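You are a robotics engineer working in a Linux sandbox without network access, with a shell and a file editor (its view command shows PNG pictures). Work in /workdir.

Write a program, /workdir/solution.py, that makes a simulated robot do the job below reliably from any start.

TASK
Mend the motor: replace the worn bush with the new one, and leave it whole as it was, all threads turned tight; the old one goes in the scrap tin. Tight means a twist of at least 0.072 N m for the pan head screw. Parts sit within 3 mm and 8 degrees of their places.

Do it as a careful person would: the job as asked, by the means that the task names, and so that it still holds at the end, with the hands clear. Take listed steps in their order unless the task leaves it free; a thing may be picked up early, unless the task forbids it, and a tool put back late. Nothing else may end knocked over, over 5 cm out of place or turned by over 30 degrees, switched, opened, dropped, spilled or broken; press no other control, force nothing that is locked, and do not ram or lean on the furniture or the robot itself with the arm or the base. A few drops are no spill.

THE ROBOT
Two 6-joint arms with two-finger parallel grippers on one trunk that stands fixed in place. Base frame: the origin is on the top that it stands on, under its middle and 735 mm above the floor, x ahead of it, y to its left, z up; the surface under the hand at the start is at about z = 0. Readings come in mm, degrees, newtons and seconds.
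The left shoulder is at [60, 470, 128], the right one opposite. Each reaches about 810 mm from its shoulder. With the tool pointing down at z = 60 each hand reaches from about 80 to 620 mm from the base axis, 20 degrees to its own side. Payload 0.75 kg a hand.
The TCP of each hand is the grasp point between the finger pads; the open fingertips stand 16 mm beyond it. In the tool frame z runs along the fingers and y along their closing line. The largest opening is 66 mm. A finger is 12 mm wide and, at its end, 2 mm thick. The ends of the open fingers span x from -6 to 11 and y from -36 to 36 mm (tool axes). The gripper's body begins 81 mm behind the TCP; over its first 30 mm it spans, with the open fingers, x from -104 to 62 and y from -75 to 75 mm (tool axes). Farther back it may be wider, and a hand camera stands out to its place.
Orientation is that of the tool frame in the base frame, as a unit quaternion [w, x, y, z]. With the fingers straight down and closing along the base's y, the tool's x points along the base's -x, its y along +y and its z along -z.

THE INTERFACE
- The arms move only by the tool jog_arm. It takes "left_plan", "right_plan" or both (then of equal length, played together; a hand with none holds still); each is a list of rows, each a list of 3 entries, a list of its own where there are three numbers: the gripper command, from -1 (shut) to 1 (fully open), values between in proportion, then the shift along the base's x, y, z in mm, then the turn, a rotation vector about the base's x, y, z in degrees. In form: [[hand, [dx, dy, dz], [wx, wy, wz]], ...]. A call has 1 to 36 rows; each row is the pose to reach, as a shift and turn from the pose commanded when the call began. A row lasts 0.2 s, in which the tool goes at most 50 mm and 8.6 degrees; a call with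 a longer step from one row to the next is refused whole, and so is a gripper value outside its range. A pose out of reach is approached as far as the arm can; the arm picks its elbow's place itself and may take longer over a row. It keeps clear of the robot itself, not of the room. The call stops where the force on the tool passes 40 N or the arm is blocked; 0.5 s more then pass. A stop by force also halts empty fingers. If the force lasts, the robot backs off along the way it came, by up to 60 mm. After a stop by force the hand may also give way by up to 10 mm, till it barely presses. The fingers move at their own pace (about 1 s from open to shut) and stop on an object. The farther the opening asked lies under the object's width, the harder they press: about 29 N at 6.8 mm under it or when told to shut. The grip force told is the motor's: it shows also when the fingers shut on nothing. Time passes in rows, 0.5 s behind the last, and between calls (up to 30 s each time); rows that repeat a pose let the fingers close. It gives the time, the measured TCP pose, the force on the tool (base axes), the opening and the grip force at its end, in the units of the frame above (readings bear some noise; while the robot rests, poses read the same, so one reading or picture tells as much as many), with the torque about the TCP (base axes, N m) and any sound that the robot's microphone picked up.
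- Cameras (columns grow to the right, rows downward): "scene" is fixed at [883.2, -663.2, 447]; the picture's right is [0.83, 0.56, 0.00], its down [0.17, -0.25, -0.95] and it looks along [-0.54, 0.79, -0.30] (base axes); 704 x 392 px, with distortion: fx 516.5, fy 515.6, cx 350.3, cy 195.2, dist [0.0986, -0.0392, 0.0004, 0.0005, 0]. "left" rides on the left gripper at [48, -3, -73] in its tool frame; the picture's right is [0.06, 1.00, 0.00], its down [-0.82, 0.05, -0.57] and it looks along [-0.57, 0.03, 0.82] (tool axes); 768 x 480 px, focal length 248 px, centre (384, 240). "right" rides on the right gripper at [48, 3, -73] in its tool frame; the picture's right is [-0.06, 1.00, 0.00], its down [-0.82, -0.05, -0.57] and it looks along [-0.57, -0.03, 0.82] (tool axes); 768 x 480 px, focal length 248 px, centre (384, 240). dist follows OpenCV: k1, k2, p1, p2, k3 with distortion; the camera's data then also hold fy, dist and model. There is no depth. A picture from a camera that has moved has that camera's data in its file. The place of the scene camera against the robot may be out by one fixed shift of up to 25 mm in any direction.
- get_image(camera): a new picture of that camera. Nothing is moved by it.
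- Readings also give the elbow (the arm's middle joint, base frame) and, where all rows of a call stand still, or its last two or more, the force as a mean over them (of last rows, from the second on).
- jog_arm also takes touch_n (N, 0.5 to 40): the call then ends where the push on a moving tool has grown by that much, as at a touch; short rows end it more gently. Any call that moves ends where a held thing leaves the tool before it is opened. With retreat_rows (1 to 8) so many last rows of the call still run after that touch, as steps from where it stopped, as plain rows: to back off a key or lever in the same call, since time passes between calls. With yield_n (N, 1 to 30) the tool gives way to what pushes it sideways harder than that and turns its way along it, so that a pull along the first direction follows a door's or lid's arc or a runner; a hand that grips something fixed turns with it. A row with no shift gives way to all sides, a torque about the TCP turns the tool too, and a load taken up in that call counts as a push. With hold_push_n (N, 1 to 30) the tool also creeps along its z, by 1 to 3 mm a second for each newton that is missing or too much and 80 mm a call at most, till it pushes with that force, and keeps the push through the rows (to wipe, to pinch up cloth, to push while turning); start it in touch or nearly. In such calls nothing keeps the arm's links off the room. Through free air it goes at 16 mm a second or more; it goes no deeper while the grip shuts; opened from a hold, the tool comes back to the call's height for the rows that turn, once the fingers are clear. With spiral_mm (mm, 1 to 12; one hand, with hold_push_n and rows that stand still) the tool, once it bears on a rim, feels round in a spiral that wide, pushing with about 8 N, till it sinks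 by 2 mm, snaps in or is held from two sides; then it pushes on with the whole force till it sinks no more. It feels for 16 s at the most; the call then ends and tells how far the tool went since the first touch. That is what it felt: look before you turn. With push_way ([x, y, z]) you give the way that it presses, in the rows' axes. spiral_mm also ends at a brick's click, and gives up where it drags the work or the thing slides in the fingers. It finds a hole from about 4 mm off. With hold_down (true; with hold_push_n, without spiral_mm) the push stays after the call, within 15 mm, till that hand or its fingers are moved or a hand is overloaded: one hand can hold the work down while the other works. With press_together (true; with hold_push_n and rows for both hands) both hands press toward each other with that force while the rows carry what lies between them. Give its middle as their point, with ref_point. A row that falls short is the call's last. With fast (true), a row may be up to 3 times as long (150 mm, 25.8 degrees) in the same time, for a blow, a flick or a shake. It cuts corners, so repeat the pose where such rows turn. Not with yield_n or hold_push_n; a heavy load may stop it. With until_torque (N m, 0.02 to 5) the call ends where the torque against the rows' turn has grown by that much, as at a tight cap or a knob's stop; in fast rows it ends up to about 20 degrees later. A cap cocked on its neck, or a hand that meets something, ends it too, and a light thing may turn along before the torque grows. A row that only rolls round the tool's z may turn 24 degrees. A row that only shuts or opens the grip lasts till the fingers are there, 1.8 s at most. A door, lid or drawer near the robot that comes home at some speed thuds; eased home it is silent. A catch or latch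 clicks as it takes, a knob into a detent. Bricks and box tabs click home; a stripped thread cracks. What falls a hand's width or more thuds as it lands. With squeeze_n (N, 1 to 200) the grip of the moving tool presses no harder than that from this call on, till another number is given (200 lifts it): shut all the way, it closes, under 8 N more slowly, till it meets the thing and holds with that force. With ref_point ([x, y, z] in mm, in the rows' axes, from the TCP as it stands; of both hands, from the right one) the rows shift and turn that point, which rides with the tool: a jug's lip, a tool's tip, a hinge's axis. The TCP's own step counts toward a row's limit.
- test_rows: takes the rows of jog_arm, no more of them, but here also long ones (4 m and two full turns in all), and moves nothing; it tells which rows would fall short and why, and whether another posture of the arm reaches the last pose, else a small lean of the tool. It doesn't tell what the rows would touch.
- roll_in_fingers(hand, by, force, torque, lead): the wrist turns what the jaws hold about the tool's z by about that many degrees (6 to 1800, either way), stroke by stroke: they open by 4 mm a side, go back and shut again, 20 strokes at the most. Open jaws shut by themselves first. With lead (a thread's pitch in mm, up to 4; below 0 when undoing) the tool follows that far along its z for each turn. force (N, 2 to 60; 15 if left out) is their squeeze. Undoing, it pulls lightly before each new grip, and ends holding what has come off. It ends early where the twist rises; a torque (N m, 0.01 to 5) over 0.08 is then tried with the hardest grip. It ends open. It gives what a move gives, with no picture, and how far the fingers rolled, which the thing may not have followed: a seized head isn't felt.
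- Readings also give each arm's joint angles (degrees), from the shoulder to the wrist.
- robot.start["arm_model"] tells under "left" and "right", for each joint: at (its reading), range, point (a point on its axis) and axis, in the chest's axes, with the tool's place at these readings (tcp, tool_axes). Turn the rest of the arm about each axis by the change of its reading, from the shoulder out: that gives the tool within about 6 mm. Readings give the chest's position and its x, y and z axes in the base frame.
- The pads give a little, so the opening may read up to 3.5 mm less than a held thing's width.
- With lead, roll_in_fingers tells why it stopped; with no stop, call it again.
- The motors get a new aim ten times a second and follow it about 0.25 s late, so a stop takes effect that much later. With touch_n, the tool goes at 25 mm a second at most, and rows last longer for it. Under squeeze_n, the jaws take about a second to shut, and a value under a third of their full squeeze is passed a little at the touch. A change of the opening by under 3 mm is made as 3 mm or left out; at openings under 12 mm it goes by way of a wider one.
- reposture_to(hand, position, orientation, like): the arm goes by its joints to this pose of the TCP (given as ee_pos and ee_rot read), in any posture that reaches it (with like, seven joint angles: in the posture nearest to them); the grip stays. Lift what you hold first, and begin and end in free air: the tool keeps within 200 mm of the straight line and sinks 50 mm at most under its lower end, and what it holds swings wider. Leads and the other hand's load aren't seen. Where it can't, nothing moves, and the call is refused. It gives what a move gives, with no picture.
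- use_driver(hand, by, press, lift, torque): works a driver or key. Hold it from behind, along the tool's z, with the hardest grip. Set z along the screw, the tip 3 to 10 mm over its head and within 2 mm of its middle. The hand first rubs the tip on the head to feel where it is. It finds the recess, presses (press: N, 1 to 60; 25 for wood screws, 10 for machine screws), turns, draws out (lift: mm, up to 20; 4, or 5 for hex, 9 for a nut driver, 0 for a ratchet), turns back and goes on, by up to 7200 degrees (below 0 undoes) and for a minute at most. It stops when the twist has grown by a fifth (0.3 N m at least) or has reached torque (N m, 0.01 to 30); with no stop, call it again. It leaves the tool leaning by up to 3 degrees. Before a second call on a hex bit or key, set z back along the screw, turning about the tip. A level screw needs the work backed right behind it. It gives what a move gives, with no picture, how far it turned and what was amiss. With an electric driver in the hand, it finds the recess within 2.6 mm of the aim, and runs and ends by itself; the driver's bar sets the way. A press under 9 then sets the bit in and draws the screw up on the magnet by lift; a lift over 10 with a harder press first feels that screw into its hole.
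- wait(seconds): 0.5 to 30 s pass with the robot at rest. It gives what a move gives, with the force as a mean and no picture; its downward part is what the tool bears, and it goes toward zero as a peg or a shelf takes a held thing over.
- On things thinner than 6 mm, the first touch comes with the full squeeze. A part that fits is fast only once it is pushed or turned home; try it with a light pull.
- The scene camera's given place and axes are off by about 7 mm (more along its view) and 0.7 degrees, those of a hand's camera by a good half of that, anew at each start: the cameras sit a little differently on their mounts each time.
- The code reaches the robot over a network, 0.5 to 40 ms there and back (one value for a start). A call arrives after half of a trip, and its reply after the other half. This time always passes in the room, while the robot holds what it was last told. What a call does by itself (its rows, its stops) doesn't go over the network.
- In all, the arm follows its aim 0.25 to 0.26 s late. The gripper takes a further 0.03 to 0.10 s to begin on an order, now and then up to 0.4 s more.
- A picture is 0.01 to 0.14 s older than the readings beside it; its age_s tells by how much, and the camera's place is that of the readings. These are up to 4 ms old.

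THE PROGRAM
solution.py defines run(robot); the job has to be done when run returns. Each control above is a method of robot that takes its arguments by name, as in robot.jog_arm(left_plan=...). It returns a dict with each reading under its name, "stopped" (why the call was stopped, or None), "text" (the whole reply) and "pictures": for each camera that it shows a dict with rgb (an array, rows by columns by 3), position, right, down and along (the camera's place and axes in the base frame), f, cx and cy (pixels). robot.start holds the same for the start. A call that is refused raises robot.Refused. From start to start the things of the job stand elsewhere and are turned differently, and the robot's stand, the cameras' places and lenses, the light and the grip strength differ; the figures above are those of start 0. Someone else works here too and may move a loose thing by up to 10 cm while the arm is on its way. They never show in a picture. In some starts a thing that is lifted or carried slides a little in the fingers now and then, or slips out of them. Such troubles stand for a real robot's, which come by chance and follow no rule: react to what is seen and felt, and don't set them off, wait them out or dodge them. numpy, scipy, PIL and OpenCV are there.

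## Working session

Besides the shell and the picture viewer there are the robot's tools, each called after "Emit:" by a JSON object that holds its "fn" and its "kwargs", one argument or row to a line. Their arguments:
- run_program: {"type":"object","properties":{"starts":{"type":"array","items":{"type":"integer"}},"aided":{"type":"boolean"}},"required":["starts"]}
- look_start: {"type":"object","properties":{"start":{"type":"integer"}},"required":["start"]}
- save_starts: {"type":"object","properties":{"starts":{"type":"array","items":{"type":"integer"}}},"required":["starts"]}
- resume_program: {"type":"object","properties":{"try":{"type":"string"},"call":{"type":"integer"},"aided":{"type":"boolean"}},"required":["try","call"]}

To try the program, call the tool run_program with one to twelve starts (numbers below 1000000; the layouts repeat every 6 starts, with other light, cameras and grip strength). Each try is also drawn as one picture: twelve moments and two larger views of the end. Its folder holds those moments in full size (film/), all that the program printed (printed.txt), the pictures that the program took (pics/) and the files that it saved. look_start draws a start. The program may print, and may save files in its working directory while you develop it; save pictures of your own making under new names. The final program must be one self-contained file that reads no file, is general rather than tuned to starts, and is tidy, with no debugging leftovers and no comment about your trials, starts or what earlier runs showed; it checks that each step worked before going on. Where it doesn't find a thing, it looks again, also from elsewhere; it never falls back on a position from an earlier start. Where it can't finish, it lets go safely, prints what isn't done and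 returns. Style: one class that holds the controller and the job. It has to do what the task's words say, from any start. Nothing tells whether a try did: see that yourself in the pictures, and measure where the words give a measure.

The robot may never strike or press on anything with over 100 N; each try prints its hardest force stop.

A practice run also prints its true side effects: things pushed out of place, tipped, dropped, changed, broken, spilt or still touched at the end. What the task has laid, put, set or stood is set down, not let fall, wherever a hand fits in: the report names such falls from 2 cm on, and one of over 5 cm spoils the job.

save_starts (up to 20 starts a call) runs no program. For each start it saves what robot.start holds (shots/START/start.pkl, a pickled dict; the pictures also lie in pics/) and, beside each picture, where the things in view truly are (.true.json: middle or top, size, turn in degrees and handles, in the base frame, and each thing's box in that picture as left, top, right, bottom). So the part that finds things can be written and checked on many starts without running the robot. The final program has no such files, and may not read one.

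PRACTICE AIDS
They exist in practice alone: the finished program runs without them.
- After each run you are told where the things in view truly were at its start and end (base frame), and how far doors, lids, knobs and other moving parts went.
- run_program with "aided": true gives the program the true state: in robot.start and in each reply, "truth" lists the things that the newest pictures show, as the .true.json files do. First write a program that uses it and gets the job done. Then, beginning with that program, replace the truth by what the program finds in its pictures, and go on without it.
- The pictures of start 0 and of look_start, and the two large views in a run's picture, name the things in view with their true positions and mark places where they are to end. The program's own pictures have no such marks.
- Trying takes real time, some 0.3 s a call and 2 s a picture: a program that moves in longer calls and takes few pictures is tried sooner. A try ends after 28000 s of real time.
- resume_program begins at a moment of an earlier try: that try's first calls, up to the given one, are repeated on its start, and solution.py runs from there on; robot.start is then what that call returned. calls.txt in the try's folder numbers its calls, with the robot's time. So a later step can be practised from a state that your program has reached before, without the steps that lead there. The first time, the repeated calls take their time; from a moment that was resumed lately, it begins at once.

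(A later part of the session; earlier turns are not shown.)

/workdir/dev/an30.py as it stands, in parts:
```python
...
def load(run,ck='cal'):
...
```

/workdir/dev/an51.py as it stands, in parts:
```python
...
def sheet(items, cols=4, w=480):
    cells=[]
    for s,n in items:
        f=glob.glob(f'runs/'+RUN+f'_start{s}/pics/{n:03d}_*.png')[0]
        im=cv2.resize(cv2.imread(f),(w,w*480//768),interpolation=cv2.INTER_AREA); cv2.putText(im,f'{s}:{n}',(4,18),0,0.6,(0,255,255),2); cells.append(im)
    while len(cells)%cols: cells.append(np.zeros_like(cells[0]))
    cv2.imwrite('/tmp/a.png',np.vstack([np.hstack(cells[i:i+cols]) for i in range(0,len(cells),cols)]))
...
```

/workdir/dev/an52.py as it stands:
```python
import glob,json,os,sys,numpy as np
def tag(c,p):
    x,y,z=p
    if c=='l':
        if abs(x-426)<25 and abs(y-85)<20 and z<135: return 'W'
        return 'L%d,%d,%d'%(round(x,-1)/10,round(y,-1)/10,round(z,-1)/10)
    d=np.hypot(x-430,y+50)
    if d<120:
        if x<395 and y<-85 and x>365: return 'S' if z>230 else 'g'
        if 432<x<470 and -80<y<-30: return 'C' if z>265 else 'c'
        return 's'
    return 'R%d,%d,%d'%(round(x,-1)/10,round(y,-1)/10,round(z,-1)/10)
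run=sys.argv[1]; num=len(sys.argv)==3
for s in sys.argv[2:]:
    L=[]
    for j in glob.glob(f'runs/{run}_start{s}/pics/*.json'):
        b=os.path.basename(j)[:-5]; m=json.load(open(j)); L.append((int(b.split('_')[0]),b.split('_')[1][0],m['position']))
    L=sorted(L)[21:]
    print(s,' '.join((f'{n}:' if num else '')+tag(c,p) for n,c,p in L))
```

Emit:
{"fn": "run_program", "kwargs": {
  "starts": [174,212,224,225,226,227,228,229,230,231,232,233],
  "aided": false
}}

```text
start 174: the program ran to its end; ended at 2570 s after 1500 calls; force stops 0; side effects: none; picture: runs/073_start174/film.png
truly, at the start (base frame, mm): new bush middle [480.0, 100.0, 22.0], turned 90.0 degrees; oil slinger middle [430.0, -50.0, 114.0], turned 90.0 degrees; vented end cap middle [430.0, -50.0, 104.0], turned 90.0 degrees; bush retainer middle [430.0, -50.0, 95.0], turned 90.0 degrees; pan head screw middle [405.0, -24.0, 110.0], turned 90.0 degrees; pan head screw middle [405.0, -75.0, 110.0], turned 90.0 degrees; pan head screw middle [455.0, -75.0, 110.0], turned 90.0 degrees; pan head screw middle [455.0, -24.0, 110.0], turned 90.0 degrees; scrap tin top [390.0, 250.0, 16.0], turned 90.0 degrees; motor leaflet middle [170.0, -113.0, 133.0], turned 88.0 degrees; customer motor middle [415.0, -50.0, 87.0], turned 90.0 degrees; scrap tin middle [390.0, 250.0, 23.0], turned 90.0 degrees; motor service board middle [460.0, -50.0, 19.0], turned 90.0 degrees; service screwdriver middle [560.0, 240.0, 27.0], turned -90.0 degrees
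truly, at the end (base frame, mm): oil slinger middle [427.0, -49.0, 114.0], turned 87.0 degrees; vented end cap middle [428.0, -50.0, 103.0], turned 90.0 degrees; pan head screw middle [402.0, -24.0, 110.0], turned -156.0 degrees; pan head screw middle [402.0, -75.0, 110.0], turned 77.0 degrees; pan head screw middle [453.0, -74.0, 110.0], turned 125.0 degrees; pan head screw middle [453.0, -23.0, 110.0], turned -131.0 degrees; worn bush middle [390.0, 251.0, 26.0], turned 126.0 degrees; scrap tin top [390.0, 250.0, 16.0], turned 90.0 degrees; scrap tin middle [390.0, 250.0, 23.0], turned 90.0 degrees; service screwdriver middle [560.0, 240.0, 27.0], turned -90.0 degrees; customer motor middle [412.0, -49.0, 87.0], turned 91.0 degrees; motor leaflet middle [170.0, -113.0, 133.0], turned 88.0 degrees; motor service board middle [460.0, -50.0, 19.0], turned 90.0 degrees
The new bush is in, the motor is whole with its screws tight, and the worn bush is in the scrap tin.

start 212: the program ran to its end; ended at 2458 s after 1359 calls; force stops 0; side effects: none; picture: runs/073_start212/film.png
truly, at the start (base frame, mm): new bush middle [480.0, 100.0, 22.0], turned 90.0 degrees; vented end cap middle [430.0, -50.0, 104.0], turned 90.0 degrees; pan head screw middle [405.0, -75.0, 110.0], turned 90.0 degrees; pan head screw middle [455.0, -75.0, 110.0], turned 90.0 degrees; pan head screw middle [455.0, -25.0, 110.0], turned 90.0 degrees; scrap tin top [390.0, 250.0, 16.0], turned 90.0 degrees; motor leaflet middle [175.0, -35.0, 133.0], turned 88.0 degrees; customer motor middle [415.0, -50.0, 87.0], turned 90.0 degrees; scrap tin middle [390.0, 250.0, 23.0], turned 90.0 degrees; motor service board middle [460.0, -50.0, 19.0], turned 90.0 degrees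; service screwdriver middle [560.0, 240.0, 27.0], turned -90.0 degrees
truly, at the end (base frame, mm): vented end cap middle [431.0, -49.0, 103.0], turned 89.0 degrees; pan head screw middle [405.0, -24.0, 110.0], turned 41.0 degrees; pan head screw middle [405.0, -75.0, 110.0], turned 92.0 degrees; pan head screw middle [456.0, -75.0, 110.0], turned -12.0 degrees; pan head screw middle [456.0, -24.0, 110.0], turned 48.0 degrees; worn bush middle [391.0, 248.0, 26.0], turned 121.0 degrees; scrap tin top [390.0, 250.0, 16.0], turned 90.0 degrees; scrap tin middle [390.0, 250.0, 23.0], turned 90.0 degrees; service screwdriver middle [560.0, 240.0, 27.0], turned -90.0 degrees; customer motor middle [415.0, -50.0, 87.0], turned 90.0 degrees; motor service board middle [460.0, -50.0, 19.0], turned 90.0 degrees; motor leaflet middle [175.0, -35.0, 133.0], turned 88.0 degrees
The new bush is in, the motor is whole with its screws tight, and the worn bush is in the scrap tin.

start 224: the program ran to its end; ended at 2436 s after 1350 calls; force stops 0; side effects: none; picture: runs/073_start224/film.png
truly, at the start (base frame, mm): new bush middle [480.0, 100.0, 22.0], turned 90.0 degrees; oil slinger middle [430.0, -50.0, 114.0], turned 90.0 degrees; vented end cap middle [430.0, -50.0, 104.0], turned 90.0 degrees; bush retainer middle [430.0, -50.0, 95.0], turned 90.0 degrees; pan head screw middle [405.0, -25.0, 110.0], turned 90.0 degrees; pan head screw middle [405.0, -75.0, 110.0], turned 90.0 degrees; pan head screw middle [455.0, -75.0, 110.0], turned 90.0 degrees; pan head screw middle [455.0, -25.0, 110.0], turned 90.0 degrees; scrap tin top [390.0, 250.0, 16.0], turned 90.0 degrees; motor leaflet middle [175.0, -35.0, 133.0], turned 88.0 degrees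; customer motor middle [415.0, -50.0, 87.0], turned 90.0 degrees; scrap tin middle [390.0, 250.0, 23.0], turned 90.0 degrees; motor service board middle [460.0, -50.0, 19.0], turned 90.0 degrees; service screwdriver middle [560.0, 240.0, 27.0], turned -90.0 degrees
truly, at the end (base frame, mm): vented end cap middle [428.0, -49.0, 103.0], turned 90.0 degrees; pan head screw middle [401.0, -24.0, 110.0], turned 25.0 degrees; pan head screw middle [401.0, -75.0, 110.0], turned 166.0 degrees; pan head screw middle [452.0, -75.0, 110.0], turned 46.0 degrees; pan head screw middle [452.0, -24.0, 110.0], turned 11.0 degrees; worn bush middle [391.0, 247.0, 26.0], turned 124.0 degrees; scrap tin top [390.0, 250.0, 16.0], turned 90.0 degrees; scrap tin middle [390.0, 250.0, 23.0], turned 90.0 degrees; service screwdriver middle [560.0, 240.0, 27.0], turned -90.0 degrees; customer motor middle [412.0, -49.0, 87.0], turned 90.0 degrees; motor service board middle [460.0, -50.0, 19.0], turned 90.0 degrees; motor leaflet middle [175.0, -35.0, 133.0], turned 88.0 degrees
The new bush is in, the motor is whole with its screws tight, and the worn bush is in the scrap tin.

start 225: the program ran to its end; ended at 2460 s after 1390 calls; force stops 0; side effects: none; picture: runs/073_start225/film.png
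truly, at the start (base frame, mm): new bush middle [480.0, 100.0, 22.0], turned 90.0 degrees; oil slinger middle [430.0, -50.0, 114.0], turned 90.0 degrees; vented end cap middle [430.0, -50.0, 104.0], turned 90.0 degrees; bush retainer middle [430.0, -50.0, 95.0], turned 90.0 degrees; pan head screw middle [405.0, -25.0, 110.0], turned 90.0 degrees; pan head screw middle [405.0, -75.0, 110.0], turned 90.0 degrees; pan head screw middle [455.0, -75.0, 110.0], turned 90.0 degrees; pan head screw middle [455.0, -25.0, 110.0], turned 90.0 degrees; scrap tin top [390.0, 250.0, 16.0], turned 90.0 degrees; motor leaflet middle [180.0, -73.0, 133.0], turned 88.0 degrees; customer motor middle [415.0, -50.0, 87.0], turned 90.0 degrees; scrap tin middle [390.0, 250.0, 23.0], turned 90.0 degrees; motor service board middle [460.0, -50.0, 19.0], turned 90.0 degrees; service screwdriver middle [560.0, 240.0, 27.0], turned -90.0 degrees
truly, at the end (base frame, mm): oil slinger middle [429.0, -50.0, 114.0], turned 85.0 degrees; vented end cap middle [430.0, -50.0, 103.0], turned 90.0 degrees; pan head screw middle [403.0, -24.0, 110.0], turned 30.0 degrees; pan head screw middle [403.0, -75.0, 110.0], turned 103.0 degrees; pan head screw middle [454.0, -75.0, 110.0], turned -85.0 degrees; pan head screw middle [454.0, -24.0, 110.0], turned -41.0 degrees; worn bush middle [391.0, 251.0, 26.0], turned 125.0 degrees; scrap tin top [390.0, 250.0, 16.0], turned 90.0 degrees; scrap tin middle [390.0, 250.0, 23.0], turned 90.0 degrees; service screwdriver middle [560.0, 240.0, 27.0], turned -90.0 degrees; customer motor middle [414.0, -50.0, 87.0], turned 90.0 degrees; motor leaflet middle [180.0, -73.0, 133.0], turned 88.0 degrees; motor service board middle [460.0, -50.0, 19.0],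 turned 90.0 degrees
The new bush is in, the motor is whole with its screws tight, and the worn bush is in the scrap tin.

start 226: the program ran to its end; ended at 2366 s after 1338 calls; force stops 0; side effects: none; picture: runs/073_start226/film.png
truly, at the start (base frame, mm): new bush middle [480.0, 100.0, 22.0], turned 90.0 degrees; vented end cap middle [430.0, -50.0, 104.0], turned 90.0 degrees; pan head screw middle [405.0, -25.0, 110.0], turned 90.0 degrees; pan head screw middle [405.0, -75.0, 110.0], turned 90.0 degrees; pan head screw middle [455.0, -75.0, 110.0], turned 90.0 degrees; pan head screw middle [455.0, -25.0, 110.0], turned 90.0 degrees; scrap tin top [390.0, 250.0, 16.0], turned 90.0 degrees; customer motor middle [415.0, -50.0, 87.0], turned 90.0 degrees; motor leaflet middle [167.0, -18.0, 133.0], turned 88.0 degrees; scrap tin middle [390.0, 250.0, 23.0], turned 90.0 degrees; motor service board middle [460.0, -50.0, 19.0], turned 90.0 degrees; service screwdriver middle [560.0, 240.0, 27.0], turned -90.0 degrees
truly, at the end (base frame, mm): vented end cap middle [427.0, -51.0, 103.0], turned 89.0 degrees; bush retainer middle [427.0, -50.0, 95.0], turned 97.0 degrees; pan head screw middle [401.0, -25.0, 110.0], turned 175.0 degrees; pan head screw middle [401.0, -75.0, 110.0], turned 112.0 degrees; pan head screw middle [452.0, -76.0, 110.0], turned -165.0 degrees; pan head screw middle [452.0, -25.0, 110.0], turned -16.0 degrees; worn bush middle [391.0, 250.0, 26.0], turned 124.0 degrees; scrap tin top [390.0, 250.0, 16.0], turned 90.0 degrees; scrap tin middle [390.0, 250.0, 23.0], turned 90.0 degrees; service screwdriver middle [560.0, 240.0, 27.0], turned -90.0 degrees; customer motor middle [412.0, -50.0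, 87.0], turned 90.0 degrees; motor service board middle [460.0, -50.0, 19.0], turned 90.0 degrees; motor leaflet middle [167.0, -18.0, 133.0], turned 88.0 degrees
The new bush is in, the motor is whole with its screws tight, and the worn bush is in the scrap tin.

start 227: the program ran to its end; ended at 2425 s after 1377 calls; force stops 0; side effects: none; picture: runs/073_start227/film.png
truly, at the start (base frame, mm): new bush middle [480.0, 100.0, 22.0], turned 90.0 degrees; vented end cap middle [430.0, -50.0, 104.0], turned 90.0 degrees; pan head screw middle [405.0, -75.0, 110.0], turned 90.0 degrees; pan head screw middle [455.0, -75.0, 110.0], turned 90.0 degrees; pan head screw middle [455.0, -25.0, 110.0], turned 90.0 degrees; scrap tin top [390.0, 250.0, 16.0], turned 90.0 degrees; motor leaflet middle [173.0, -116.0, 133.0], turned 89.0 degrees; customer motor middle [415.0, -50.0, 87.0], turned 90.0 degrees; scrap tin middle [390.0, 250.0, 23.0], turned 90.0 degrees; motor service board middle [460.0, -50.0, 19.0], turned 90.0 degrees; service screwdriver middle [560.0, 240.0, 27.0], turned -90.0 degrees
truly, at the end (base frame, mm): vented end cap middle [429.0, -51.0, 103.0], turned 91.0 degrees; pan head screw middle [403.0, -25.0, 110.0], turned -31.0 degrees; pan head screw middle [404.0, -76.0, 110.0], turned 114.0 degrees; pan head screw middle [455.0, -75.0, 110.0], turned 122.0 degrees; pan head screw middle [454.0, -24.0, 110.0], turned 87.0 degrees; worn bush middle [391.0, 249.0, 26.0], turned 124.0 degrees; scrap tin top [390.0, 249.0, 16.0], turned 90.0 degrees; scrap tin middle [390.0, 249.0, 23.0], turned 90.0 degrees; service screwdriver middle [560.0, 239.0, 27.0], turned -90.0 degrees; customer motor middle [414.0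, -50.0, 87.0], turned 91.0 degrees; motor leaflet middle [173.0, -116.0, 133.0], turned 89.0 degrees; motor service board middle [460.0, -50.0, 19.0], turned 90.0 degrees
The new bush is in, the motor is whole with its screws tight, and the worn bush is in the scrap tin.

start 228: the program ran to its end; ended at 2423 s after 1372 calls; force stops 0; side effects: none; picture: runs/073_start228/film.png
truly, at the start (base frame, mm): new bush middle [480.0, 100.0, 22.0], turned 90.0 degrees; oil slinger middle [430.0, -50.0, 114.0], turned 90.0 degrees; vented end cap middle [430.0, -50.0, 104.0], turned 90.0 degrees; bush retainer middle [430.0, -50.0, 95.0], turned 90.0 degrees; pan head screw middle [405.0, -24.0, 110.0], turned 90.0 degrees; pan head screw middle [405.0, -75.0, 110.0], turned 90.0 degrees; pan head screw middle [455.0, -75.0, 110.0], turned 90.0 degrees; pan head screw middle [455.0, -24.0, 110.0], turned 90.0 degrees; scrap tin top [390.0, 250.0, 16.0], turned 90.0 degrees; customer motor middle [415.0, -50.0, 87.0], turned 90.0 degrees; motor leaflet middle [170.0, -113.0, 133.0], turned 88.0 degrees; scrap tin middle [390.0, 250.0, 23.0], turned 90.0 degrees; motor service board middle [460.0, -50.0, 19.0], turned 90.0 degrees; service screwdriver middle [560.0, 240.0, 27.0], turned -90.0 degrees
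truly, at the end (base frame, mm): oil slinger middle [427.0, -49.0, 114.0], turned 88.0 degrees; vented end cap middle [428.0, -50.0, 103.0], turned 90.0 degrees; pan head screw middle [401.0, -24.0, 110.0], turned 137.0 degrees; pan head screw middle [402.0, -75.0, 110.0], turned 40.0 degrees; pan head screw middle [452.0, -75.0, 110.0], turned -38.0 degrees; pan head screw middle [452.0, -24.0, 110.0], turned 141.0 degrees; worn bush middle [391.0, 249.0, 26.0], turned 124.0 degrees; scrap tin top [390.0, 250.0, 16.0], turned 90.0 degrees; scrap tin middle [390.0, 250.0, 23.0], turned 90.0 degrees; service screwdriver middle [560.0, 240.0, 27.0], turned -90.0 degrees; customer motor middle [412.0, -49.0, 87.0], turned 90.0 degrees; motor leaflet middle [170.0, -113.0, 133.0], turned 88.0 degrees; motor service board middle [460.0, -50.0, 19.0], turned 90.0 degrees
The new bush is in, the motor is whole with its screws tight, and the worn bush is in the scrap tin.

start 229: the program ran to its end; ended at 2480 s after 1432 calls; force stops 0; side effects: none; picture: runs/073_start229/film.png
truly, at the start (base frame, mm): new bush middle [480.0, 100.0, 22.0], turned 90.0 degrees; oil slinger middle [430.0, -50.0, 114.0], turned 90.0 degrees; vented end cap middle [430.0, -50.0, 104.0], turned 90.0 degrees; bush retainer middle [430.0, -50.0, 95.0], turned 90.0 degrees; pan head screw middle [405.0, -24.0, 110.0], turned 90.0 degrees; pan head screw middle [405.0, -75.0, 110.0], turned 90.0 degrees; pan head screw middle [455.0, -75.0, 110.0], turned 90.0 degrees; pan head screw middle [455.0, -24.0, 110.0], turned 90.0 degrees; scrap tin top [390.0, 250.0, 16.0], turned 90.0 degrees; motor leaflet middle [164.0, -117.0, 133.0], turned 90.0 degrees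; customer motor middle [415.0, -50.0, 87.0], turned 90.0 degrees; scrap tin middle [390.0, 250.0, 23.0], turned 90.0 degrees; motor service board middle [460.0, -50.0, 19.0], turned 90.0 degrees; service screwdriver middle [560.0, 240.0, 27.0], turned -90.0 degrees
truly, at the end (base frame, mm): oil slinger middle [426.0, -50.0, 114.0], turned 85.0 degrees; vented end cap middle [426.0, -51.0, 103.0], turned 90.0 degrees; pan head screw middle [401.0, -24.0, 110.0], turned -36.0 degrees; pan head screw middle [401.0, -75.0, 110.0], turned 170.0 degrees; pan head screw middle [452.0, -75.0, 110.0], turned -156.0 degrees; pan head screw middle [452.0, -24.0, 110.0], turned 95.0 degrees; worn bush middle [390.0, 250.0, 26.0], turned 120.0 degrees; scrap tin top [390.0, 249.0, 16.0], turned 90.0 degrees; scrap tin middle [390.0, 249.0, 23.0], turned 90.0 degrees; service screwdriver middle [559.0, 240.0, 27.0], turned -90.0 degrees; customer motor middle [411.0, -50.0, 87.0], turned 91.0 degrees; motor leaflet middle [164.0, -117.0, 133.0], turned 90.0 degrees; motor service board middle [460.0, -51.0, 19.0], turned 90.0 degrees
The new bush is in, the motor is whole with its screws tight, and the worn bush is in the scrap tin.

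start 230: the program ran to its end; ended at 2495 s after 1347 calls; force stops 0; side effects: none; picture: runs/073_start230/film.png
truly, at the start (base frame, mm): new bush middle [480.0, 100.0, 22.0], turned 90.0 degrees; oil slinger middle [430.0, -50.0, 114.0], turned 90.0 degrees; vented end cap middle [430.0, -50.0, 104.0], turned 90.0 degrees; bush retainer middle [430.0, -50.0, 95.0], turned 90.0 degrees; pan head screw middle [405.0, -75.0, 110.0], turned 90.0 degrees; pan head screw middle [455.0, -75.0, 110.0], turned 90.0 degrees; pan head screw middle [455.0, -24.0, 110.0], turned 90.0 degrees; scrap tin top [390.0, 250.0, 16.0], turned 90.0 degrees; motor leaflet middle [175.0, -35.0, 133.0], turned 88.0 degrees; customer motor middle [415.0, -50.0, 87.0], turned 90.0 degrees; scrap tin middle [390.0, 250.0, 23.0], turned 90.0 degrees; motor service board middle [460.0, -50.0, 19.0], turned 90.0 degrees; service screwdriver middle [560.0, 240.0, 27.0], turned -90.0 degrees
truly, at the end (base frame, mm): vented end cap middle [426.0, -49.0, 103.0], turned 90.0 degrees; pan head screw middle [401.0, -24.0, 110.0], turned -65.0 degrees; pan head screw middle [402.0, -75.0, 110.0], turned 134.0 degrees; pan head screw middle [452.0, -74.0, 110.0], turned -13.0 degrees; pan head screw middle [452.0, -23.0, 110.0], turned 15.0 degrees; worn bush middle [390.0, 248.0, 26.0], turned 125.0 degrees; scrap tin top [390.0, 250.0, 16.0], turned 90.0 degrees; scrap tin middle [390.0, 250.0, 23.0], turned 90.0 degrees; service screwdriver middle [560.0, 240.0, 27.0], turned -90.0 degrees; customer motor middle [412.0, -49.0, 87.0], turned 90.0 degrees; motor service board middle [460.0, -50.0, 19.0], turned 90.0 degrees; motor leaflet middle [175.0,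 -35.0, 133.0], turned 88.0 degrees
The new bush is in, the motor is whole with its screws tight, and the worn bush is in the scrap tin.

start 231: the program ran to its end; ended at 2478 s after 1406 calls; force stops 0; side effects: none; picture: runs/073_start231/film.png
truly, at the start (base frame, mm): new bush middle [480.0, 100.0, 22.0], turned 90.0 degrees; oil slinger middle [430.0, -50.0, 114.0], turned 90.0 degrees; vented end cap middle [430.0, -50.0, 104.0], turned 90.0 degrees; bush retainer middle [430.0, -50.0, 95.0], turned 90.0 degrees; pan head screw middle [405.0, -24.0, 110.0], turned 90.0 degrees; pan head screw middle [405.0, -75.0, 110.0], turned 90.0 degrees; pan head screw middle [455.0, -75.0, 110.0], turned 90.0 degrees; pan head screw middle [455.0, -24.0, 110.0], turned 90.0 degrees; scrap tin top [390.0, 250.0, 16.0], turned 90.0 degrees; motor leaflet middle [180.0, -73.0, 133.0], turned 88.0 degrees; customer motor middle [415.0, -50.0, 87.0], turned 90.0 degrees; scrap tin middle [390.0, 250.0, 23.0], turned 90.0 degrees; motor service board middle [460.0, -50.0, 19.0], turned 90.0 degrees; service screwdriver middle [560.0, 240.0, 27.0], turned -90.0 degrees
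truly, at the end (base frame, mm): vented end cap middle [427.0, -50.0, 103.0], turned 90.0 degrees; pan head screw middle [402.0, -24.0, 110.0], turned -65.0 degrees; pan head screw middle [402.0, -75.0, 110.0], turned 178.0 degrees; pan head screw middle [453.0, -75.0, 110.0], turned -165.0 degrees; pan head screw middle [453.0, -24.0, 110.0], turned 123.0 degrees; worn bush middle [389.0, 251.0, 26.0], turned 130.0 degrees; scrap tin top [390.0, 250.0, 16.0], turned 90.0 degrees; scrap tin middle [390.0, 250.0, 23.0], turned 90.0 degrees; service screwdriver middle [560.0, 240.0, 27.0], turned -90.0 degrees; customer motor middle [413.0, -50.0, 87.0], turned 90.0 degrees; motor leaflet middle [180.0, -73.0, 133.0], turned 88.0 degrees; motor service board middle [460.0, -50.0, 19.0], turned 90.0 degrees
The new bush is in, the motor is whole with its screws tight, and the worn bush is in the scrap tin.

start 232: the program ran to its end; ended at 2290 s after 1312 calls; force stops 0; side effects: none; picture: runs/073_start232/film.png
truly, at the start (base frame, mm): new bush middle [480.0, 100.0, 22.0], turned 90.0 degrees; oil slinger middle [430.0, -50.0, 114.0], turned 90.0 degrees; vented end cap middle [430.0, -50.0, 104.0], turned 90.0 degrees; bush retainer middle [430.0, -50.0, 95.0], turned 90.0 degrees; pan head screw middle [405.0, -75.0, 110.0], turned 90.0 degrees; pan head screw middle [455.0, -75.0, 110.0], turned 90.0 degrees; pan head screw middle [455.0, -25.0, 110.0], turned 90.0 degrees; scrap tin top [390.0, 250.0, 16.0], turned 90.0 degrees; customer motor middle [415.0, -50.0, 87.0], turned 90.0 degrees; motor leaflet middle [167.0, -18.0, 133.0], turned 88.0 degrees; scrap tin middle [390.0, 250.0, 23.0], turned 90.0 degrees; motor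 service board middle [460.0, -50.0, 19.0], turned 90.0 degrees; service screwdriver middle [560.0, 240.0, 27.0], turned -90.0 degrees
truly, at the end (base frame, mm): vented end cap middle [428.0, -49.0, 103.0], turned 90.0 degrees; pan head screw middle [401.0, -24.0, 110.0], turned -135.0 degrees; pan head screw middle [402.0, -75.0, 110.0], turned 111.0 degrees; pan head screw middle [453.0, -74.0, 110.0], turned -32.0 degrees; pan head screw middle [452.0, -24.0, 110.0], turned 90.0 degrees; worn bush middle [390.0, 248.0, 26.0], turned 124.0 degrees; scrap tin top [390.0, 250.0, 16.0], turned 90.0 degrees; scrap tin middle [390.0, 250.0, 23.0], turned 90.0 degrees; service screwdriver middle [560.0, 240.0, 27.0], turned -90.0 degrees; customer motor middle [412.0, -49.0, 87.0], turned 90.0 degrees; motor service board middle [460.0, -50.0, 19.0], turned 90.0 degrees; motor leaflet middle [167.0, -18.0, 133.0], turned 88.0 degrees
The new bush is in, the motor is whole with its screws tight, and the worn bush is in the scrap tin.

start 233: the program ran to its end; ended at 3333 s after 2031 calls; force stops 0; side effects: none; picture: runs/073_start233/film.png
truly, at the start (base frame, mm): new bush middle [480.0, 100.0, 22.0], turned 90.0 degrees; vented end cap middle [430.0, -50.0, 104.0], turned 90.0 degrees; bush retainer middle [430.0, -50.0, 95.0], turned 90.0 degrees; pan head screw middle [405.0, -75.0, 110.0], turned 90.0 degrees; pan head screw middle [455.0, -75.0, 110.0], turned 90.0 degrees; pan head screw middle [455.0, -25.0, 110.0], turned 90.0 degrees; scrap tin top [390.0, 250.0, 16.0], turned 90.0 degrees; motor leaflet middle [173.0, -116.0, 133.0], turned 89.0 degrees; customer motor middle [415.0, -50.0, 87.0], turned 90.0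 degrees; motor service board middle [460.0, -50.0, 19.0], turned 90.0 degrees; scrap tin middle [390.0, 250.0, 23.0], turned 90.0 degrees; service screwdriver middle [560.0, 240.0, 27.0], turned -90.0 degrees
truly, at the end (base frame, mm): vented end cap middle [427.0, -49.0, 103.0], turned 90.0 degrees; bush retainer middle [427.0, -49.0, 95.0], turned 101.0 degrees; pan head screw middle [401.0, -24.0, 110.0], turned -42.0 degrees; pan head screw middle [402.0, -75.0, 110.0], turned 140.0 degrees; pan head screw middle [453.0, -74.0, 110.0], turned -94.0 degrees; pan head screw middle [452.0, -23.0, 110.0], turned -6.0 degrees; worn bush middle [389.0, 251.0, 26.0], turned 123.0 degrees; scrap tin top [390.0, 250.0, 16.0], turned 90.0 degrees; scrap tin middle [390.0, 250.0, 23.0], turned 90.0 degrees; service screwdriver middle [560.0, 240.0, 27.0], turned -90.0 degrees; customer motor middle [412.0, -49.0, 87.0], turned 91.0 degrees; motor leaflet middle [173.0, -116.0, 133.0], turned 89.0 degrees; motor service board middle [460.0, -50.0, 19.0], turned 90.0 degrees
The new bush is in, the motor is whole with its screws tight, and the worn bush is in the scrap tin.
```

```bash
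cd /workdir
cat dev/an50.py; python3 dev/an52.py 073 174 212 224 225 226 227 228 229 230 231 232 233 | cut -c1-900; python3 dev/an50.py 073 174 212 224 225 226 227; cp /tmp/a.png /tmp/s1.png;  python3 dev/an50.py 073 228 229 230 231 232 233; cp /tmp/a.png /tmp/s2.png
```

```text
import sys, glob, json, os, numpy as np, cv2
run=sys.argv[1]; starts=list(map(int,sys.argv[2:]))
def pics(d):
    out=[]
    for j in glob.glob(d+'/pics/*.json'):
        b=os.path.basename(j)
        if 'true' in b: continue
        n,c=b[:-5].split('_'); out.append((int(n),c,json.load(open(j)),j[:-5]+'.png'))
    return sorted(out,key=lambda e:e[0])
def proj(m,p):
    v=np.array(p)-m['position']; z=v@m['along']; return np.array([v@m['right']/z*m['f']+m['cx'],v@m['down']/z*m['f']+m['cy']]),z
rows=[]
for s in starts:
    P=pics(f'runs/{run}_start{s}')
    lefts=[n for n,c,m,f in P if c=='left' and n>300 and m['position'][0]<330 and m['position'][2]<170]
    t0=max(lefts)
    near=[(n,m,f) for n,c,m,f in P if c=='right' and n>t0 and np.hypot(m['position'][0]-430,m['position'][1]+50)<110 and m['position'][2]>230]
    back=[e for e in near if e[1]['position'][1]<-85 and e[1]['position'][0]<395]
    capn=min(n for n,c,m,f in P if c=='left' and n>t0); back=[e for e in back if e[0]<capn]
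    cells=[]
    for n,m,f in back[:10]:
        im=cv2.imread(f); (u,v),z=proj(m,[430,-50,105])
        r=45/z*m['f']; M=np.array([[80/r,0,80-u*80/r],[0,80/r,80-v*80/r]])
        c=cv2.warpAffine(im,M,(160,160),flags=cv2.INTER_CUBIC); cv2.putText(c,f'{s}:{n}',(2,12),0,0.45,(0,255,255),1); cells.append(c)
    print(s,len(back),[n for n,_,_ in back])
    cells+= [np.zeros((160,160,3),np.uint8)]*(10-len(cells))
    rows.append(np.hstack(cells))
cv2.imwrite('/tmp/a.png',np.vstack(rows))
174 S s s s s s s s C C c R52,-33,22 S g R32,-25,15 R32,-25,9 R32,-25,14 S g R33,-30,14 S g R31,-36,14 S g R30,-2,15 L35,26,28 L29,10,15 L29,10,10 L33,28,14 L37,18,28 L42,14,14 L42,14,9 L29,10,15 R30,-2,14 R30,-2,9 S S R31,-36,14 R31,-36,8 S R31,-36,15 R31,-36,9 S S R33,-30,14 R33,-30,10 S S g S R32,-25,14 R32,-25,9 S S R51,-31,20 C R53,-33,21 R52,-32,16 W C c W W C C S s s s s s s s
212 S s s s C C c R52,-34,22 S g R32,-24,15 S g R33,-30,15 S g R32,-35,15 S g R30,-2,15 L36,26,28 L29,10,14 L29,10,9 L33,29,14 L38,18,28 L42,14,14 L42,14,9 L29,10,15 R30,-2,14 R30,-1,27 L33,7,14 L33,6,9 L29,10,14 R30,-2,14 R30,-1,10 S S R31,-36,14 R31,-35,8 S S R32,-30,14 R33,-30,10 S S g S R32,-25,14 R32,-24,9 S S R50,-32,20 C R52,-33,21 R52,-32,16 R52,-34,21 R50,-31,20 C R52,-33,21 R51,-32,16 W C c W W C C S s s s
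224 S s s s s s s s C C c R52,-34,22 S g R32,-24,15 S g R33,-30,15 S g R31,-36,15 S g R30,-2,15 L35,26,27 L29,10,14 L29,10,9 L33,28,14 L38,18,28 L42,14,14 L43,14,9 L29,10,14 R30,-2,14 R30,-1,9 S S R31,-36,14 R31,-36,9 S S R32,-30,14 R33,-30,10 S S R32,-24,14 R32,-24,9 S S R50,-32,20 C R52,-33,21 R52,-32,16 W C c W W C C S s s s s
225 L30,13,24 S s s s s s s s s C c R52,-35,21 S g R32,-25,15 S g R32,-30,15 S g R31,-36,15 S g R31,-2,15 L36,26,28 L30,11,14 L30,10,10 L33,29,14 L38,18,28 L43,15,14 L43,14,10 L30,10,15 R31,-3,14 R31,-2,10 S S R31,-36,15 R31,-36,9 S S R32,-31,14 R33,-30,10 S S R32,-25,14 R32,-25,9 S S R50,-33,19 C R52,-35,21 R52,-34,16 W C c W W s C S s s s
226 s s s s s C C c R52,-33,22 S g R32,-23,15 S g R32,-29,15 S g R31,-35,15 S g R29,0,15 L35,25,28 L29,10,14 L29,9,9 L33,28,14 L38,18,28 L42,14,14 L42,14,9 L29,10,14 R29,-1,14 R29,0,10 S S R31,-35,14 R31,-35,9 S S R32,-29,14 R32,-29,10 S S R31,-24,15 R32,-23,9 S S R50,-32,20 C R52,-33,22 R52,-32,16 W C c W W s C s s s s s
227 S s s s C C c R52,-34,22 S g R32,-24,15 S g R32,-30,15 S g R31,-36,15 S g R30,-1,15 L35,26,28 L29,11,15 L29,10,9 L33,29,14 L37,19,28 L42,15,14 L42,15,9 L29,11,15 R30,-2,14 R30,-1,27 L35,13,15 L36,13,10 L29,10,15 R30,-2,14 R30,-1,10 S S R31,-36,14 R31,-35,8 S S R32,-30,14 R32,-30,10 S S g S R32,-24,14 R32,-24,9 S S R50,-32,20 C R52,-34,21 R52,-32,16 W C c W W c W W C C S s s s s s
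228 S s s s s s C C c R52,-33,22 S g R32,-25,15 S g R33,-30,14 S g R31,-36,14 S g R31,-2,14 L35,26,28 L29,10,15 L29,10,10 L33,28,14 L37,18,28 L42,14,15 L42,14,10 L29,10,15 R30,-2,14 R30,-2,9 S S R31,-36,14 R31,-36,8 S S R33,-31,14 R33,-31,10 S S R32,-25,15 R32,-25,9 S S R50,-31,20 C R52,-33,22 R52,-32,16 W C c W W s C S s s s s
229 S s s s s s s s s C C c R52,-33,21 S g R32,-25,14 S g R32,-31,15 S g R31,-36,14 S g R31,-2,15 L35,26,28 L29,10,15 L29,10,9 L33,29,14 L38,18,28 L42,15,15 L43,15,10 L29,10,15 R31,-2,14 R31,-2,9 S S R31,-36,14 R31,-36,8 S S R32,-30,14 R33,-30,10 S S R32,-25,14 R32,-25,8 S S g S g R32,-25,15 R32,-25,14 R32,-25,8 S S R50,-32,20 C R52,-33,21 R52,-32,16 W C c W W C C S s s s
230 S s s s s s C C c R52,-33,22 S g R32,-24,15 S g S g R32,-30,15 S g R31,-36,14 S g R30,-1,15 L35,26,28 L29,10,14 L29,10,9 L33,29,14 L38,18,28 L42,14,14 L43,14,9 L29,10,14 R30,-2,14 R30,-1,10 S S R31,-36,15 R31,-35,9 S S R32,-30,14 R32,-30,10 S S R32,-25,14 R32,-24,8 S S R50,-32,20 C R52,-34,21 R52,-32,16 W C c W W C C S s s s s
231 L30,13,24 S s s s s s s s s C c R52,-35,21 S g R32,-25,15 S g R32,-30,15 S g R31,-36,15 S g R31,-3,15 L36,26,28 L30,10,15 L30,10,10 L33,29,14 L38,19,28 L43,15,15 L43,15,9 L30,10,15 R31,-3,15 R31,-2,10 S S R31,-36,15 R31,-36,9 S S R32,-31,15 R32,-30,10 S S g S R32,-25,15 R32,-25,9 S S R50,-33,19 C R52,-35,21 R52,-34,15 W C c W W s C S s s s s
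232 s s s s s C C c R52,-33,22 S g R32,-23,14 S g R32,-29,15 S g R31,-35,14 S g R29,-1,15 L35,25,28 L29,10,14 L29,9,9 L33,28,14 L38,18,28 L42,14,14 L42,14,9 L29,9,14 R29,-1,14 R29,0,10 S S R31,-35,15 R31,-35,9 S S R32,-29,14 R32,-29,10 S S R31,-24,14 R32,-23,8 S S R50,-32,20 C R52,-33,22 R52,-32,16 W C c W W C C s s s s s
233 s s s s C C c C C s s s s s s s s s s s s s s s s s s s s s s s s s s s s s C C c R52,-34,22 S g R32,-24,15 S g R32,-30,15 S g R31,-35,15 S g R29,-2,15 L35,26,28 L29,10,15 L29,10,9 L32,29,14 L37,19,28 L42,15,14 L43,15,10 L29,11,15 R29,-2,14 R29,-1,9 S S R30,-36,14 R30,-36,8 S S R31,-30,14 R32,-30,10 S S R31,-25,14 R32,-24,9 S S R50,-32,20 R50,-32,20 R55,-19,14 R50,-32,20 R55,-19,15 R47,-29,20 R50,-32,20 R50,-32,20 R55,-19,14 R50,-32,20 R55,-19,14 R47,-29,20 R50,-32,20 C R52,-34,21 R51,-33,16 W C c W W c W W c W W C C S s s s s s s
174 10 [772, 791, 810, 833, 852, 870, 892, 917, 935, 955]
212 9 [741, 759, 775, 787, 804, 823, 841, 858, 879]
224 8 [765, 784, 806, 819, 837, 854, 872, 883]
225 8 [768, 784, 804, 820, 837, 859, 878, 890]
226 8 [730, 756, 773, 786, 803, 824, 845, 862]
227 9 [739, 761, 777, 790, 808, 832, 849, 867, 877]
228 8 [773, 796, 812, 823, 841, 855, 872, 891]
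229 11 [773, 798, 815, 831, 848, 864, 882, 894, 911, 946, 964]
230 8 [769, 787, 805, 815, 833, 850, 867, 878]
231 9 [770, 792, 811, 826, 846, 868, 885, 904, 923]
232 8 [721, 741, 757, 772, 788, 811, 828, 841]
233 8 [1156, 1177, 1195, 1214, 1234, 1250, 1267, 1278]
```

View /tmp/s1.png

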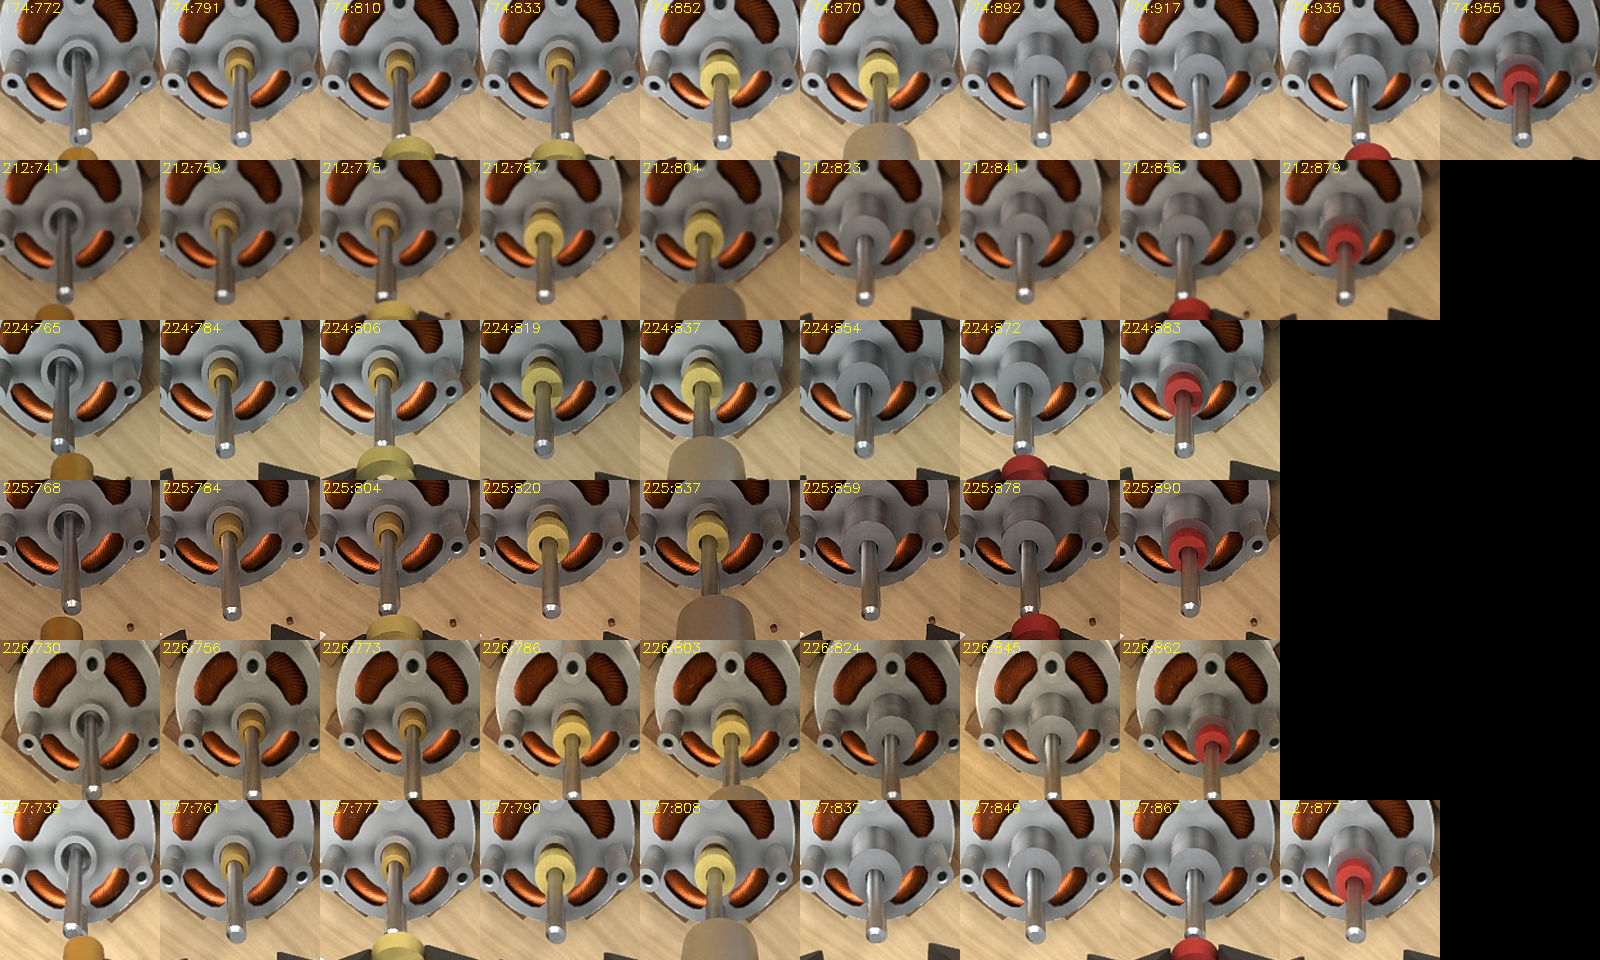

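View /tmp/s2.png

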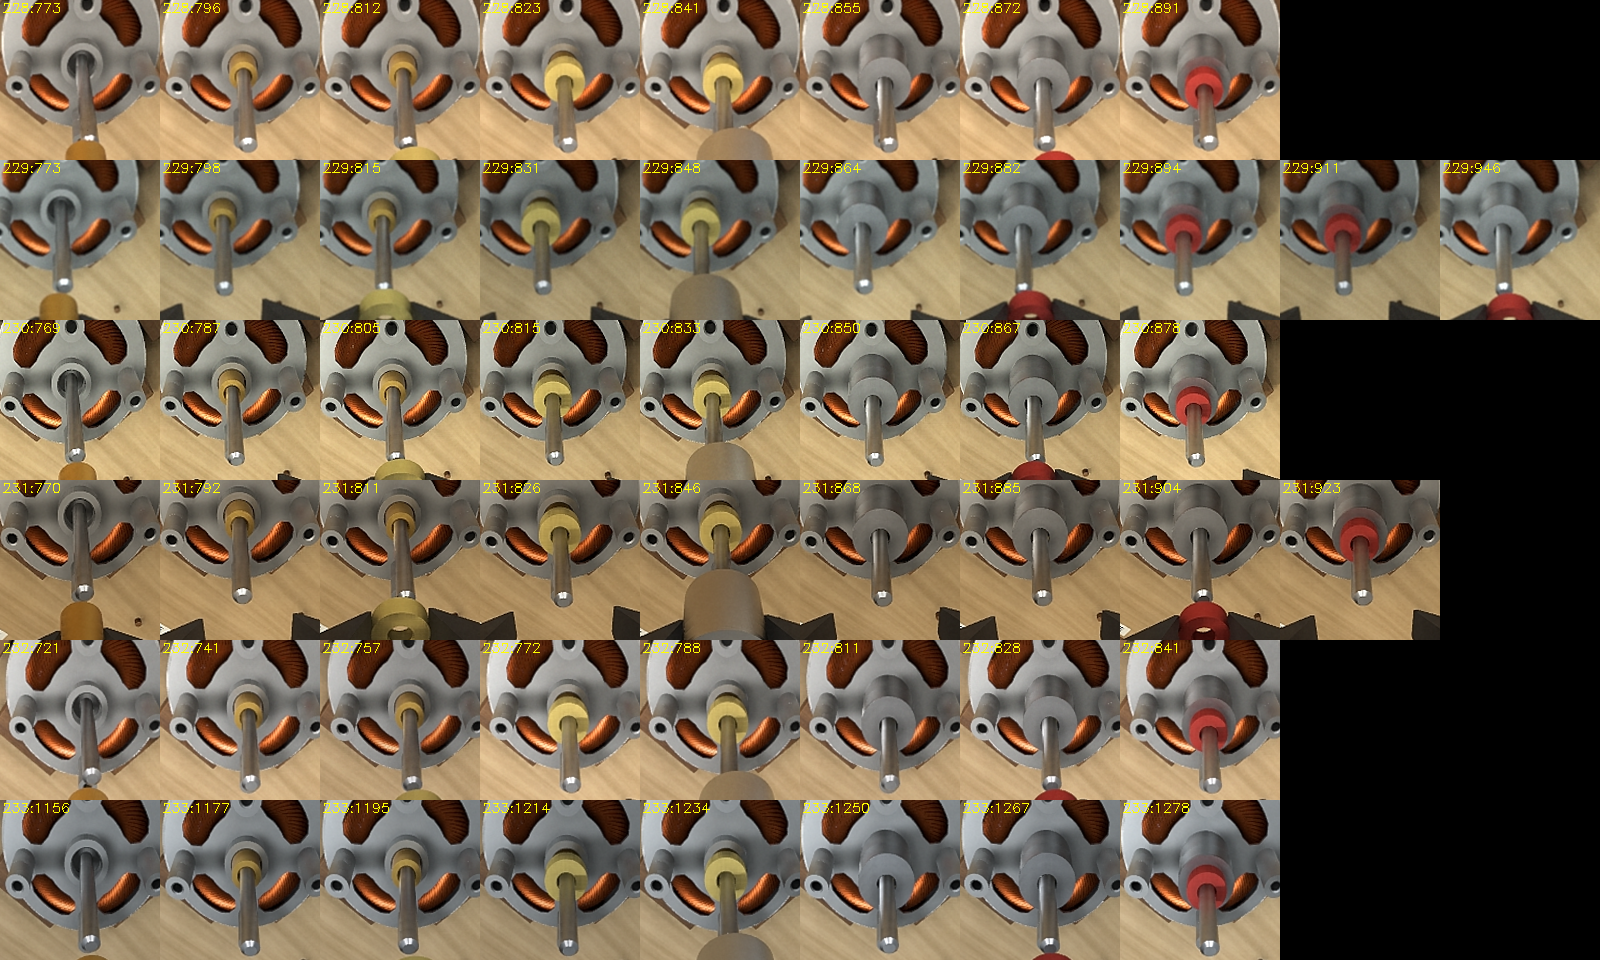

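```bash
cd /workdir; cat dev/an51.py; cat dev/an52.py; python3 - <<'EOF'
import glob,json,os
for j in sorted(glob.glob('/workdir/runs/073_start233/pics/*.json'),key=lambda j:int(os.path.basename(j).split('_')[0])):
    if 'true' in j: continue
    n=int(os.path.basename(j).split('_')[0])
    if n>80: print(os.path.basename(j)[:-5],[round(x) for x in json.load(open(j))['position']],end=' | ')
EOF
echo; grep -c "" runs/073_start233/calls.txt; head -5 runs/073_start233/calls.txt | cut -c1-250; for s in 174 212 224 225 226 227 228 229 230 231 232 233; do echo $s $(grep -i -c "left the tool" runs/073_start$s/calls.txt) $(grep -i -c "thud" runs/073_start$s/calls.txt); done
```

```text
import sys, glob, json, os, numpy as np, cv2
RUN=os.environ.get('RUN','069')
def sheet(items, cols=4, w=480):
    cells=[]
    for s,n in items:
        f=glob.glob(f'runs/'+RUN+f'_start{s}/pics/{n:03d}_*.png')[0]
        im=cv2.resize(cv2.imread(f),(w,w*480//768),interpolation=cv2.INTER_AREA); cv2.putText(im,f'{s}:{n}',(4,18),0,0.6,(0,255,255),2); cells.append(im)
    while len(cells)%cols: cells.append(np.zeros_like(cells[0]))
    cv2.imwrite('/tmp/a.png',np.vstack([np.hstack(cells[i:i+cols]) for i in range(0,len(cells),cols)]))
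def nums(s): return sorted(int(os.path.basename(j).split('_')[0]) for j in glob.glob(f'runs/'+RUN+f'_start{s}/pics/*.json'))
if __name__=='__main__':
    s,a,b=map(int,sys.argv[1:4]); N=[n for n in nums(s) if a<=n<=b]; print(N); sheet([(s,n) for n in N])
import glob,json,os,sys,numpy as np
def tag(c,p):
    x,y,z=p
    if c=='l':
        if abs(x-426)<25 and abs(y-85)<20 and z<135: return 'W'
        return 'L%d,%d,%d'%(round(x,-1)/10,round(y,-1)/10,round(z,-1)/10)
    d=np.hypot(x-430,y+50)
    if d<120:
        if x<395 and y<-85 and x>365: return 'S' if z>230 else 'g'
        if 432<x<470 and -80<y<-30: return 'C' if z>265 else 'c'
        return 's'
    return 'R%d,%d,%d'%(round(x,-1)/10,round(y,-1)/10,round(z,-1)/10)
run=sys.argv[1]; num=len(sys.argv)==3
for s in sys.argv[2:]:
    L=[]
    for j in glob.glob(f'runs/{run}_start{s}/pics/*.json'):
        b=os.path.basename(j)[:-5]; m=json.load(open(j)); L.append((int(b.split('_')[0]),b.split('_')[1][0],m['position']))
    L=sorted(L)[21:]
    print(s,' '.join((f'{n}:' if num else '')+tag(c,p) for n,c,p in L))
084_right [364, -101, 268] | 186_right [402, -67, 250] | 353_right [477, -117, 262] | 441_right [359, 4, 261] | 530_right [439, -70, 282] | 535_right [451, -50, 283] | 545_right [440, -43, 224] | 553_right [433, -71, 280] | 558_right [453, -50, 283] | 562_right [364, -103, 259] | 586_right [400, -67, 244] | 621_right [475, -115, 260] | 647_right [357, 3, 263] | 657_right [359, 3, 226] | 671_right [361, 5, 232] | 682_right [360, 3, 228] | 700_right [361, 6, 234] | 714_right [362, 4, 230] | 725_right [362, 7, 230] | 738_right [362, 7, 232] | 750_right [362, 5, 231] | 761_right [362, 7, 231] | 772_right [362, 5, 231] | 783_right [364, 8, 232] | 794_right [361, 5, 233] | 806_right [362, 5, 233] | 817_right [363, 6, 233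] | 828_right [362, 6, 232] | 839_right [362, 6, 232] | 850_right [361, 5, 232] | 862_right [361, 5, 232] | 873_right [363, 7, 232] | 884_right [362, 5, 232] | 895_right [361, 4, 231] | 906_right [362, 5, 231] | 917_right [362, 5, 231] | 929_right [363, 7, 230] | 940_right [363, 6, 231] | 947_right [439, -73, 280] | 952_right [451, -52, 276] | 960_right [441, -44, 224] | 972_right [517, -336, 220] | 978_right [375, -100, 247] | 987_right [378, -96, 185] | 998_right [319, -237, 145] | 1004_right [375, -99, 252] | 1013_right [377, -98, 165] | 1024_right [324, -297, 149] | 1030_right [375, -101, 250] | 1042_right [378, -98, 174] | 1054_right [310, -352, 146] | 1060_right [374, -101, 249] | 1070_right [378, -98, 164] | 1080_right [294, -17, 146] | 1087_left [347, 261, 284] | 1092_left [288, 104, 146] | 1098_left [292, 104, 94] | 1102_left [323, 291, 136] | 1114_left [372, 188, 279] | 1118_left [422, 151, 144] | 1126_left [425, 149, 95] | 1136_left [293, 107, 147] | 1143_right [294, -18, 143] | 1152_right [294, -11, 94] | 1156_right [378, -98, 259] | 1177_right [376, -99, 250] | 1183_right [299, -358, 143] | 1191_right [303, -356, 85] | 1195_right [378, -96, 250] | 1214_right [376, -99, 250] | 1220_right [313, -303, 140] | 1230_right [318, -298, 97] | 1234_right [379, -97, 261] | 1250_right [375, -100, 259] | 1255_right [311, -246, 138] | 1263_right [316, -242, 85] | 1267_right [380, -96, 248] | 1278_right [377, -101, 250] | 1285_right [498, -319, 198] | 1317_right [497, -319, 199] | 1324_right [547, -192, 143] | 1353_right [498, -318, 199] | 1360_right [548, -191, 145] | 1376_right [471, -288, 203] | 1401_right [496, -318, 200] | 1426_right [496, -318, 199] | 1433_right [548, -192, 144] | 1455_right [497, -320, 199] | 1462_right [546, -190, 143] | 1482_right [471, -290, 202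] | 1505_right [499, -318, 201] | 1511_right [451, -52, 283] | 1517_right [516, -335, 210] | 1526_right [510, -326, 164] | 1535_left [434, 96, 126] | 1537_right [446, -44, 322] | 1540_right [442, -47, 251] | 1554_left [433, 96, 127] | 1569_left [433, 96, 127] | 1572_right [442, -48, 245] | 1578_left [433, 96, 127] | 1587_left [432, 96, 127] | 1590_right [442, -47, 242] | 1594_left [433, 97, 127] | 1604_left [433, 97, 127] | 1616_right [433, -68, 275] | 1621_right [453, -51, 284] | 1625_right [366, -103, 262] | 1720_right [403, -68, 249] | 1818_right [407, -66, 226] | 1833_right [406, -65, 223] | 1903_right [472, -120, 281] | 2004_right [360, 4, 258] | 2064_right [362, 5, 227] | 
2031
1 0.8 s reposture_to
2 1.5 s reposture_to
3 5.0 s jog_arm
4 7.6 s jog_arm
5 8.6 s wait
174 0 0
212 0 0
224 0 0
225 0 0
226 0 0
227 0 0
228 0 0
229 0 0
230 0 0
231 0 0
232 0 0
233 0 0
```

```bash
cd /workdir; RUN=073 python3 - <<'EOF'
import sys; sys.path.insert(0,'dev')
import an51
an51.sheet([(233,n) for n in (530,545,558,657,750,940,947,960,972,1285,1317,1324,1353,1360,1376,1401,1426,1433,1455,1462,1482,1505,1511,1517)],cols=4,w=450)
EOF
```

```text
(no output)
```

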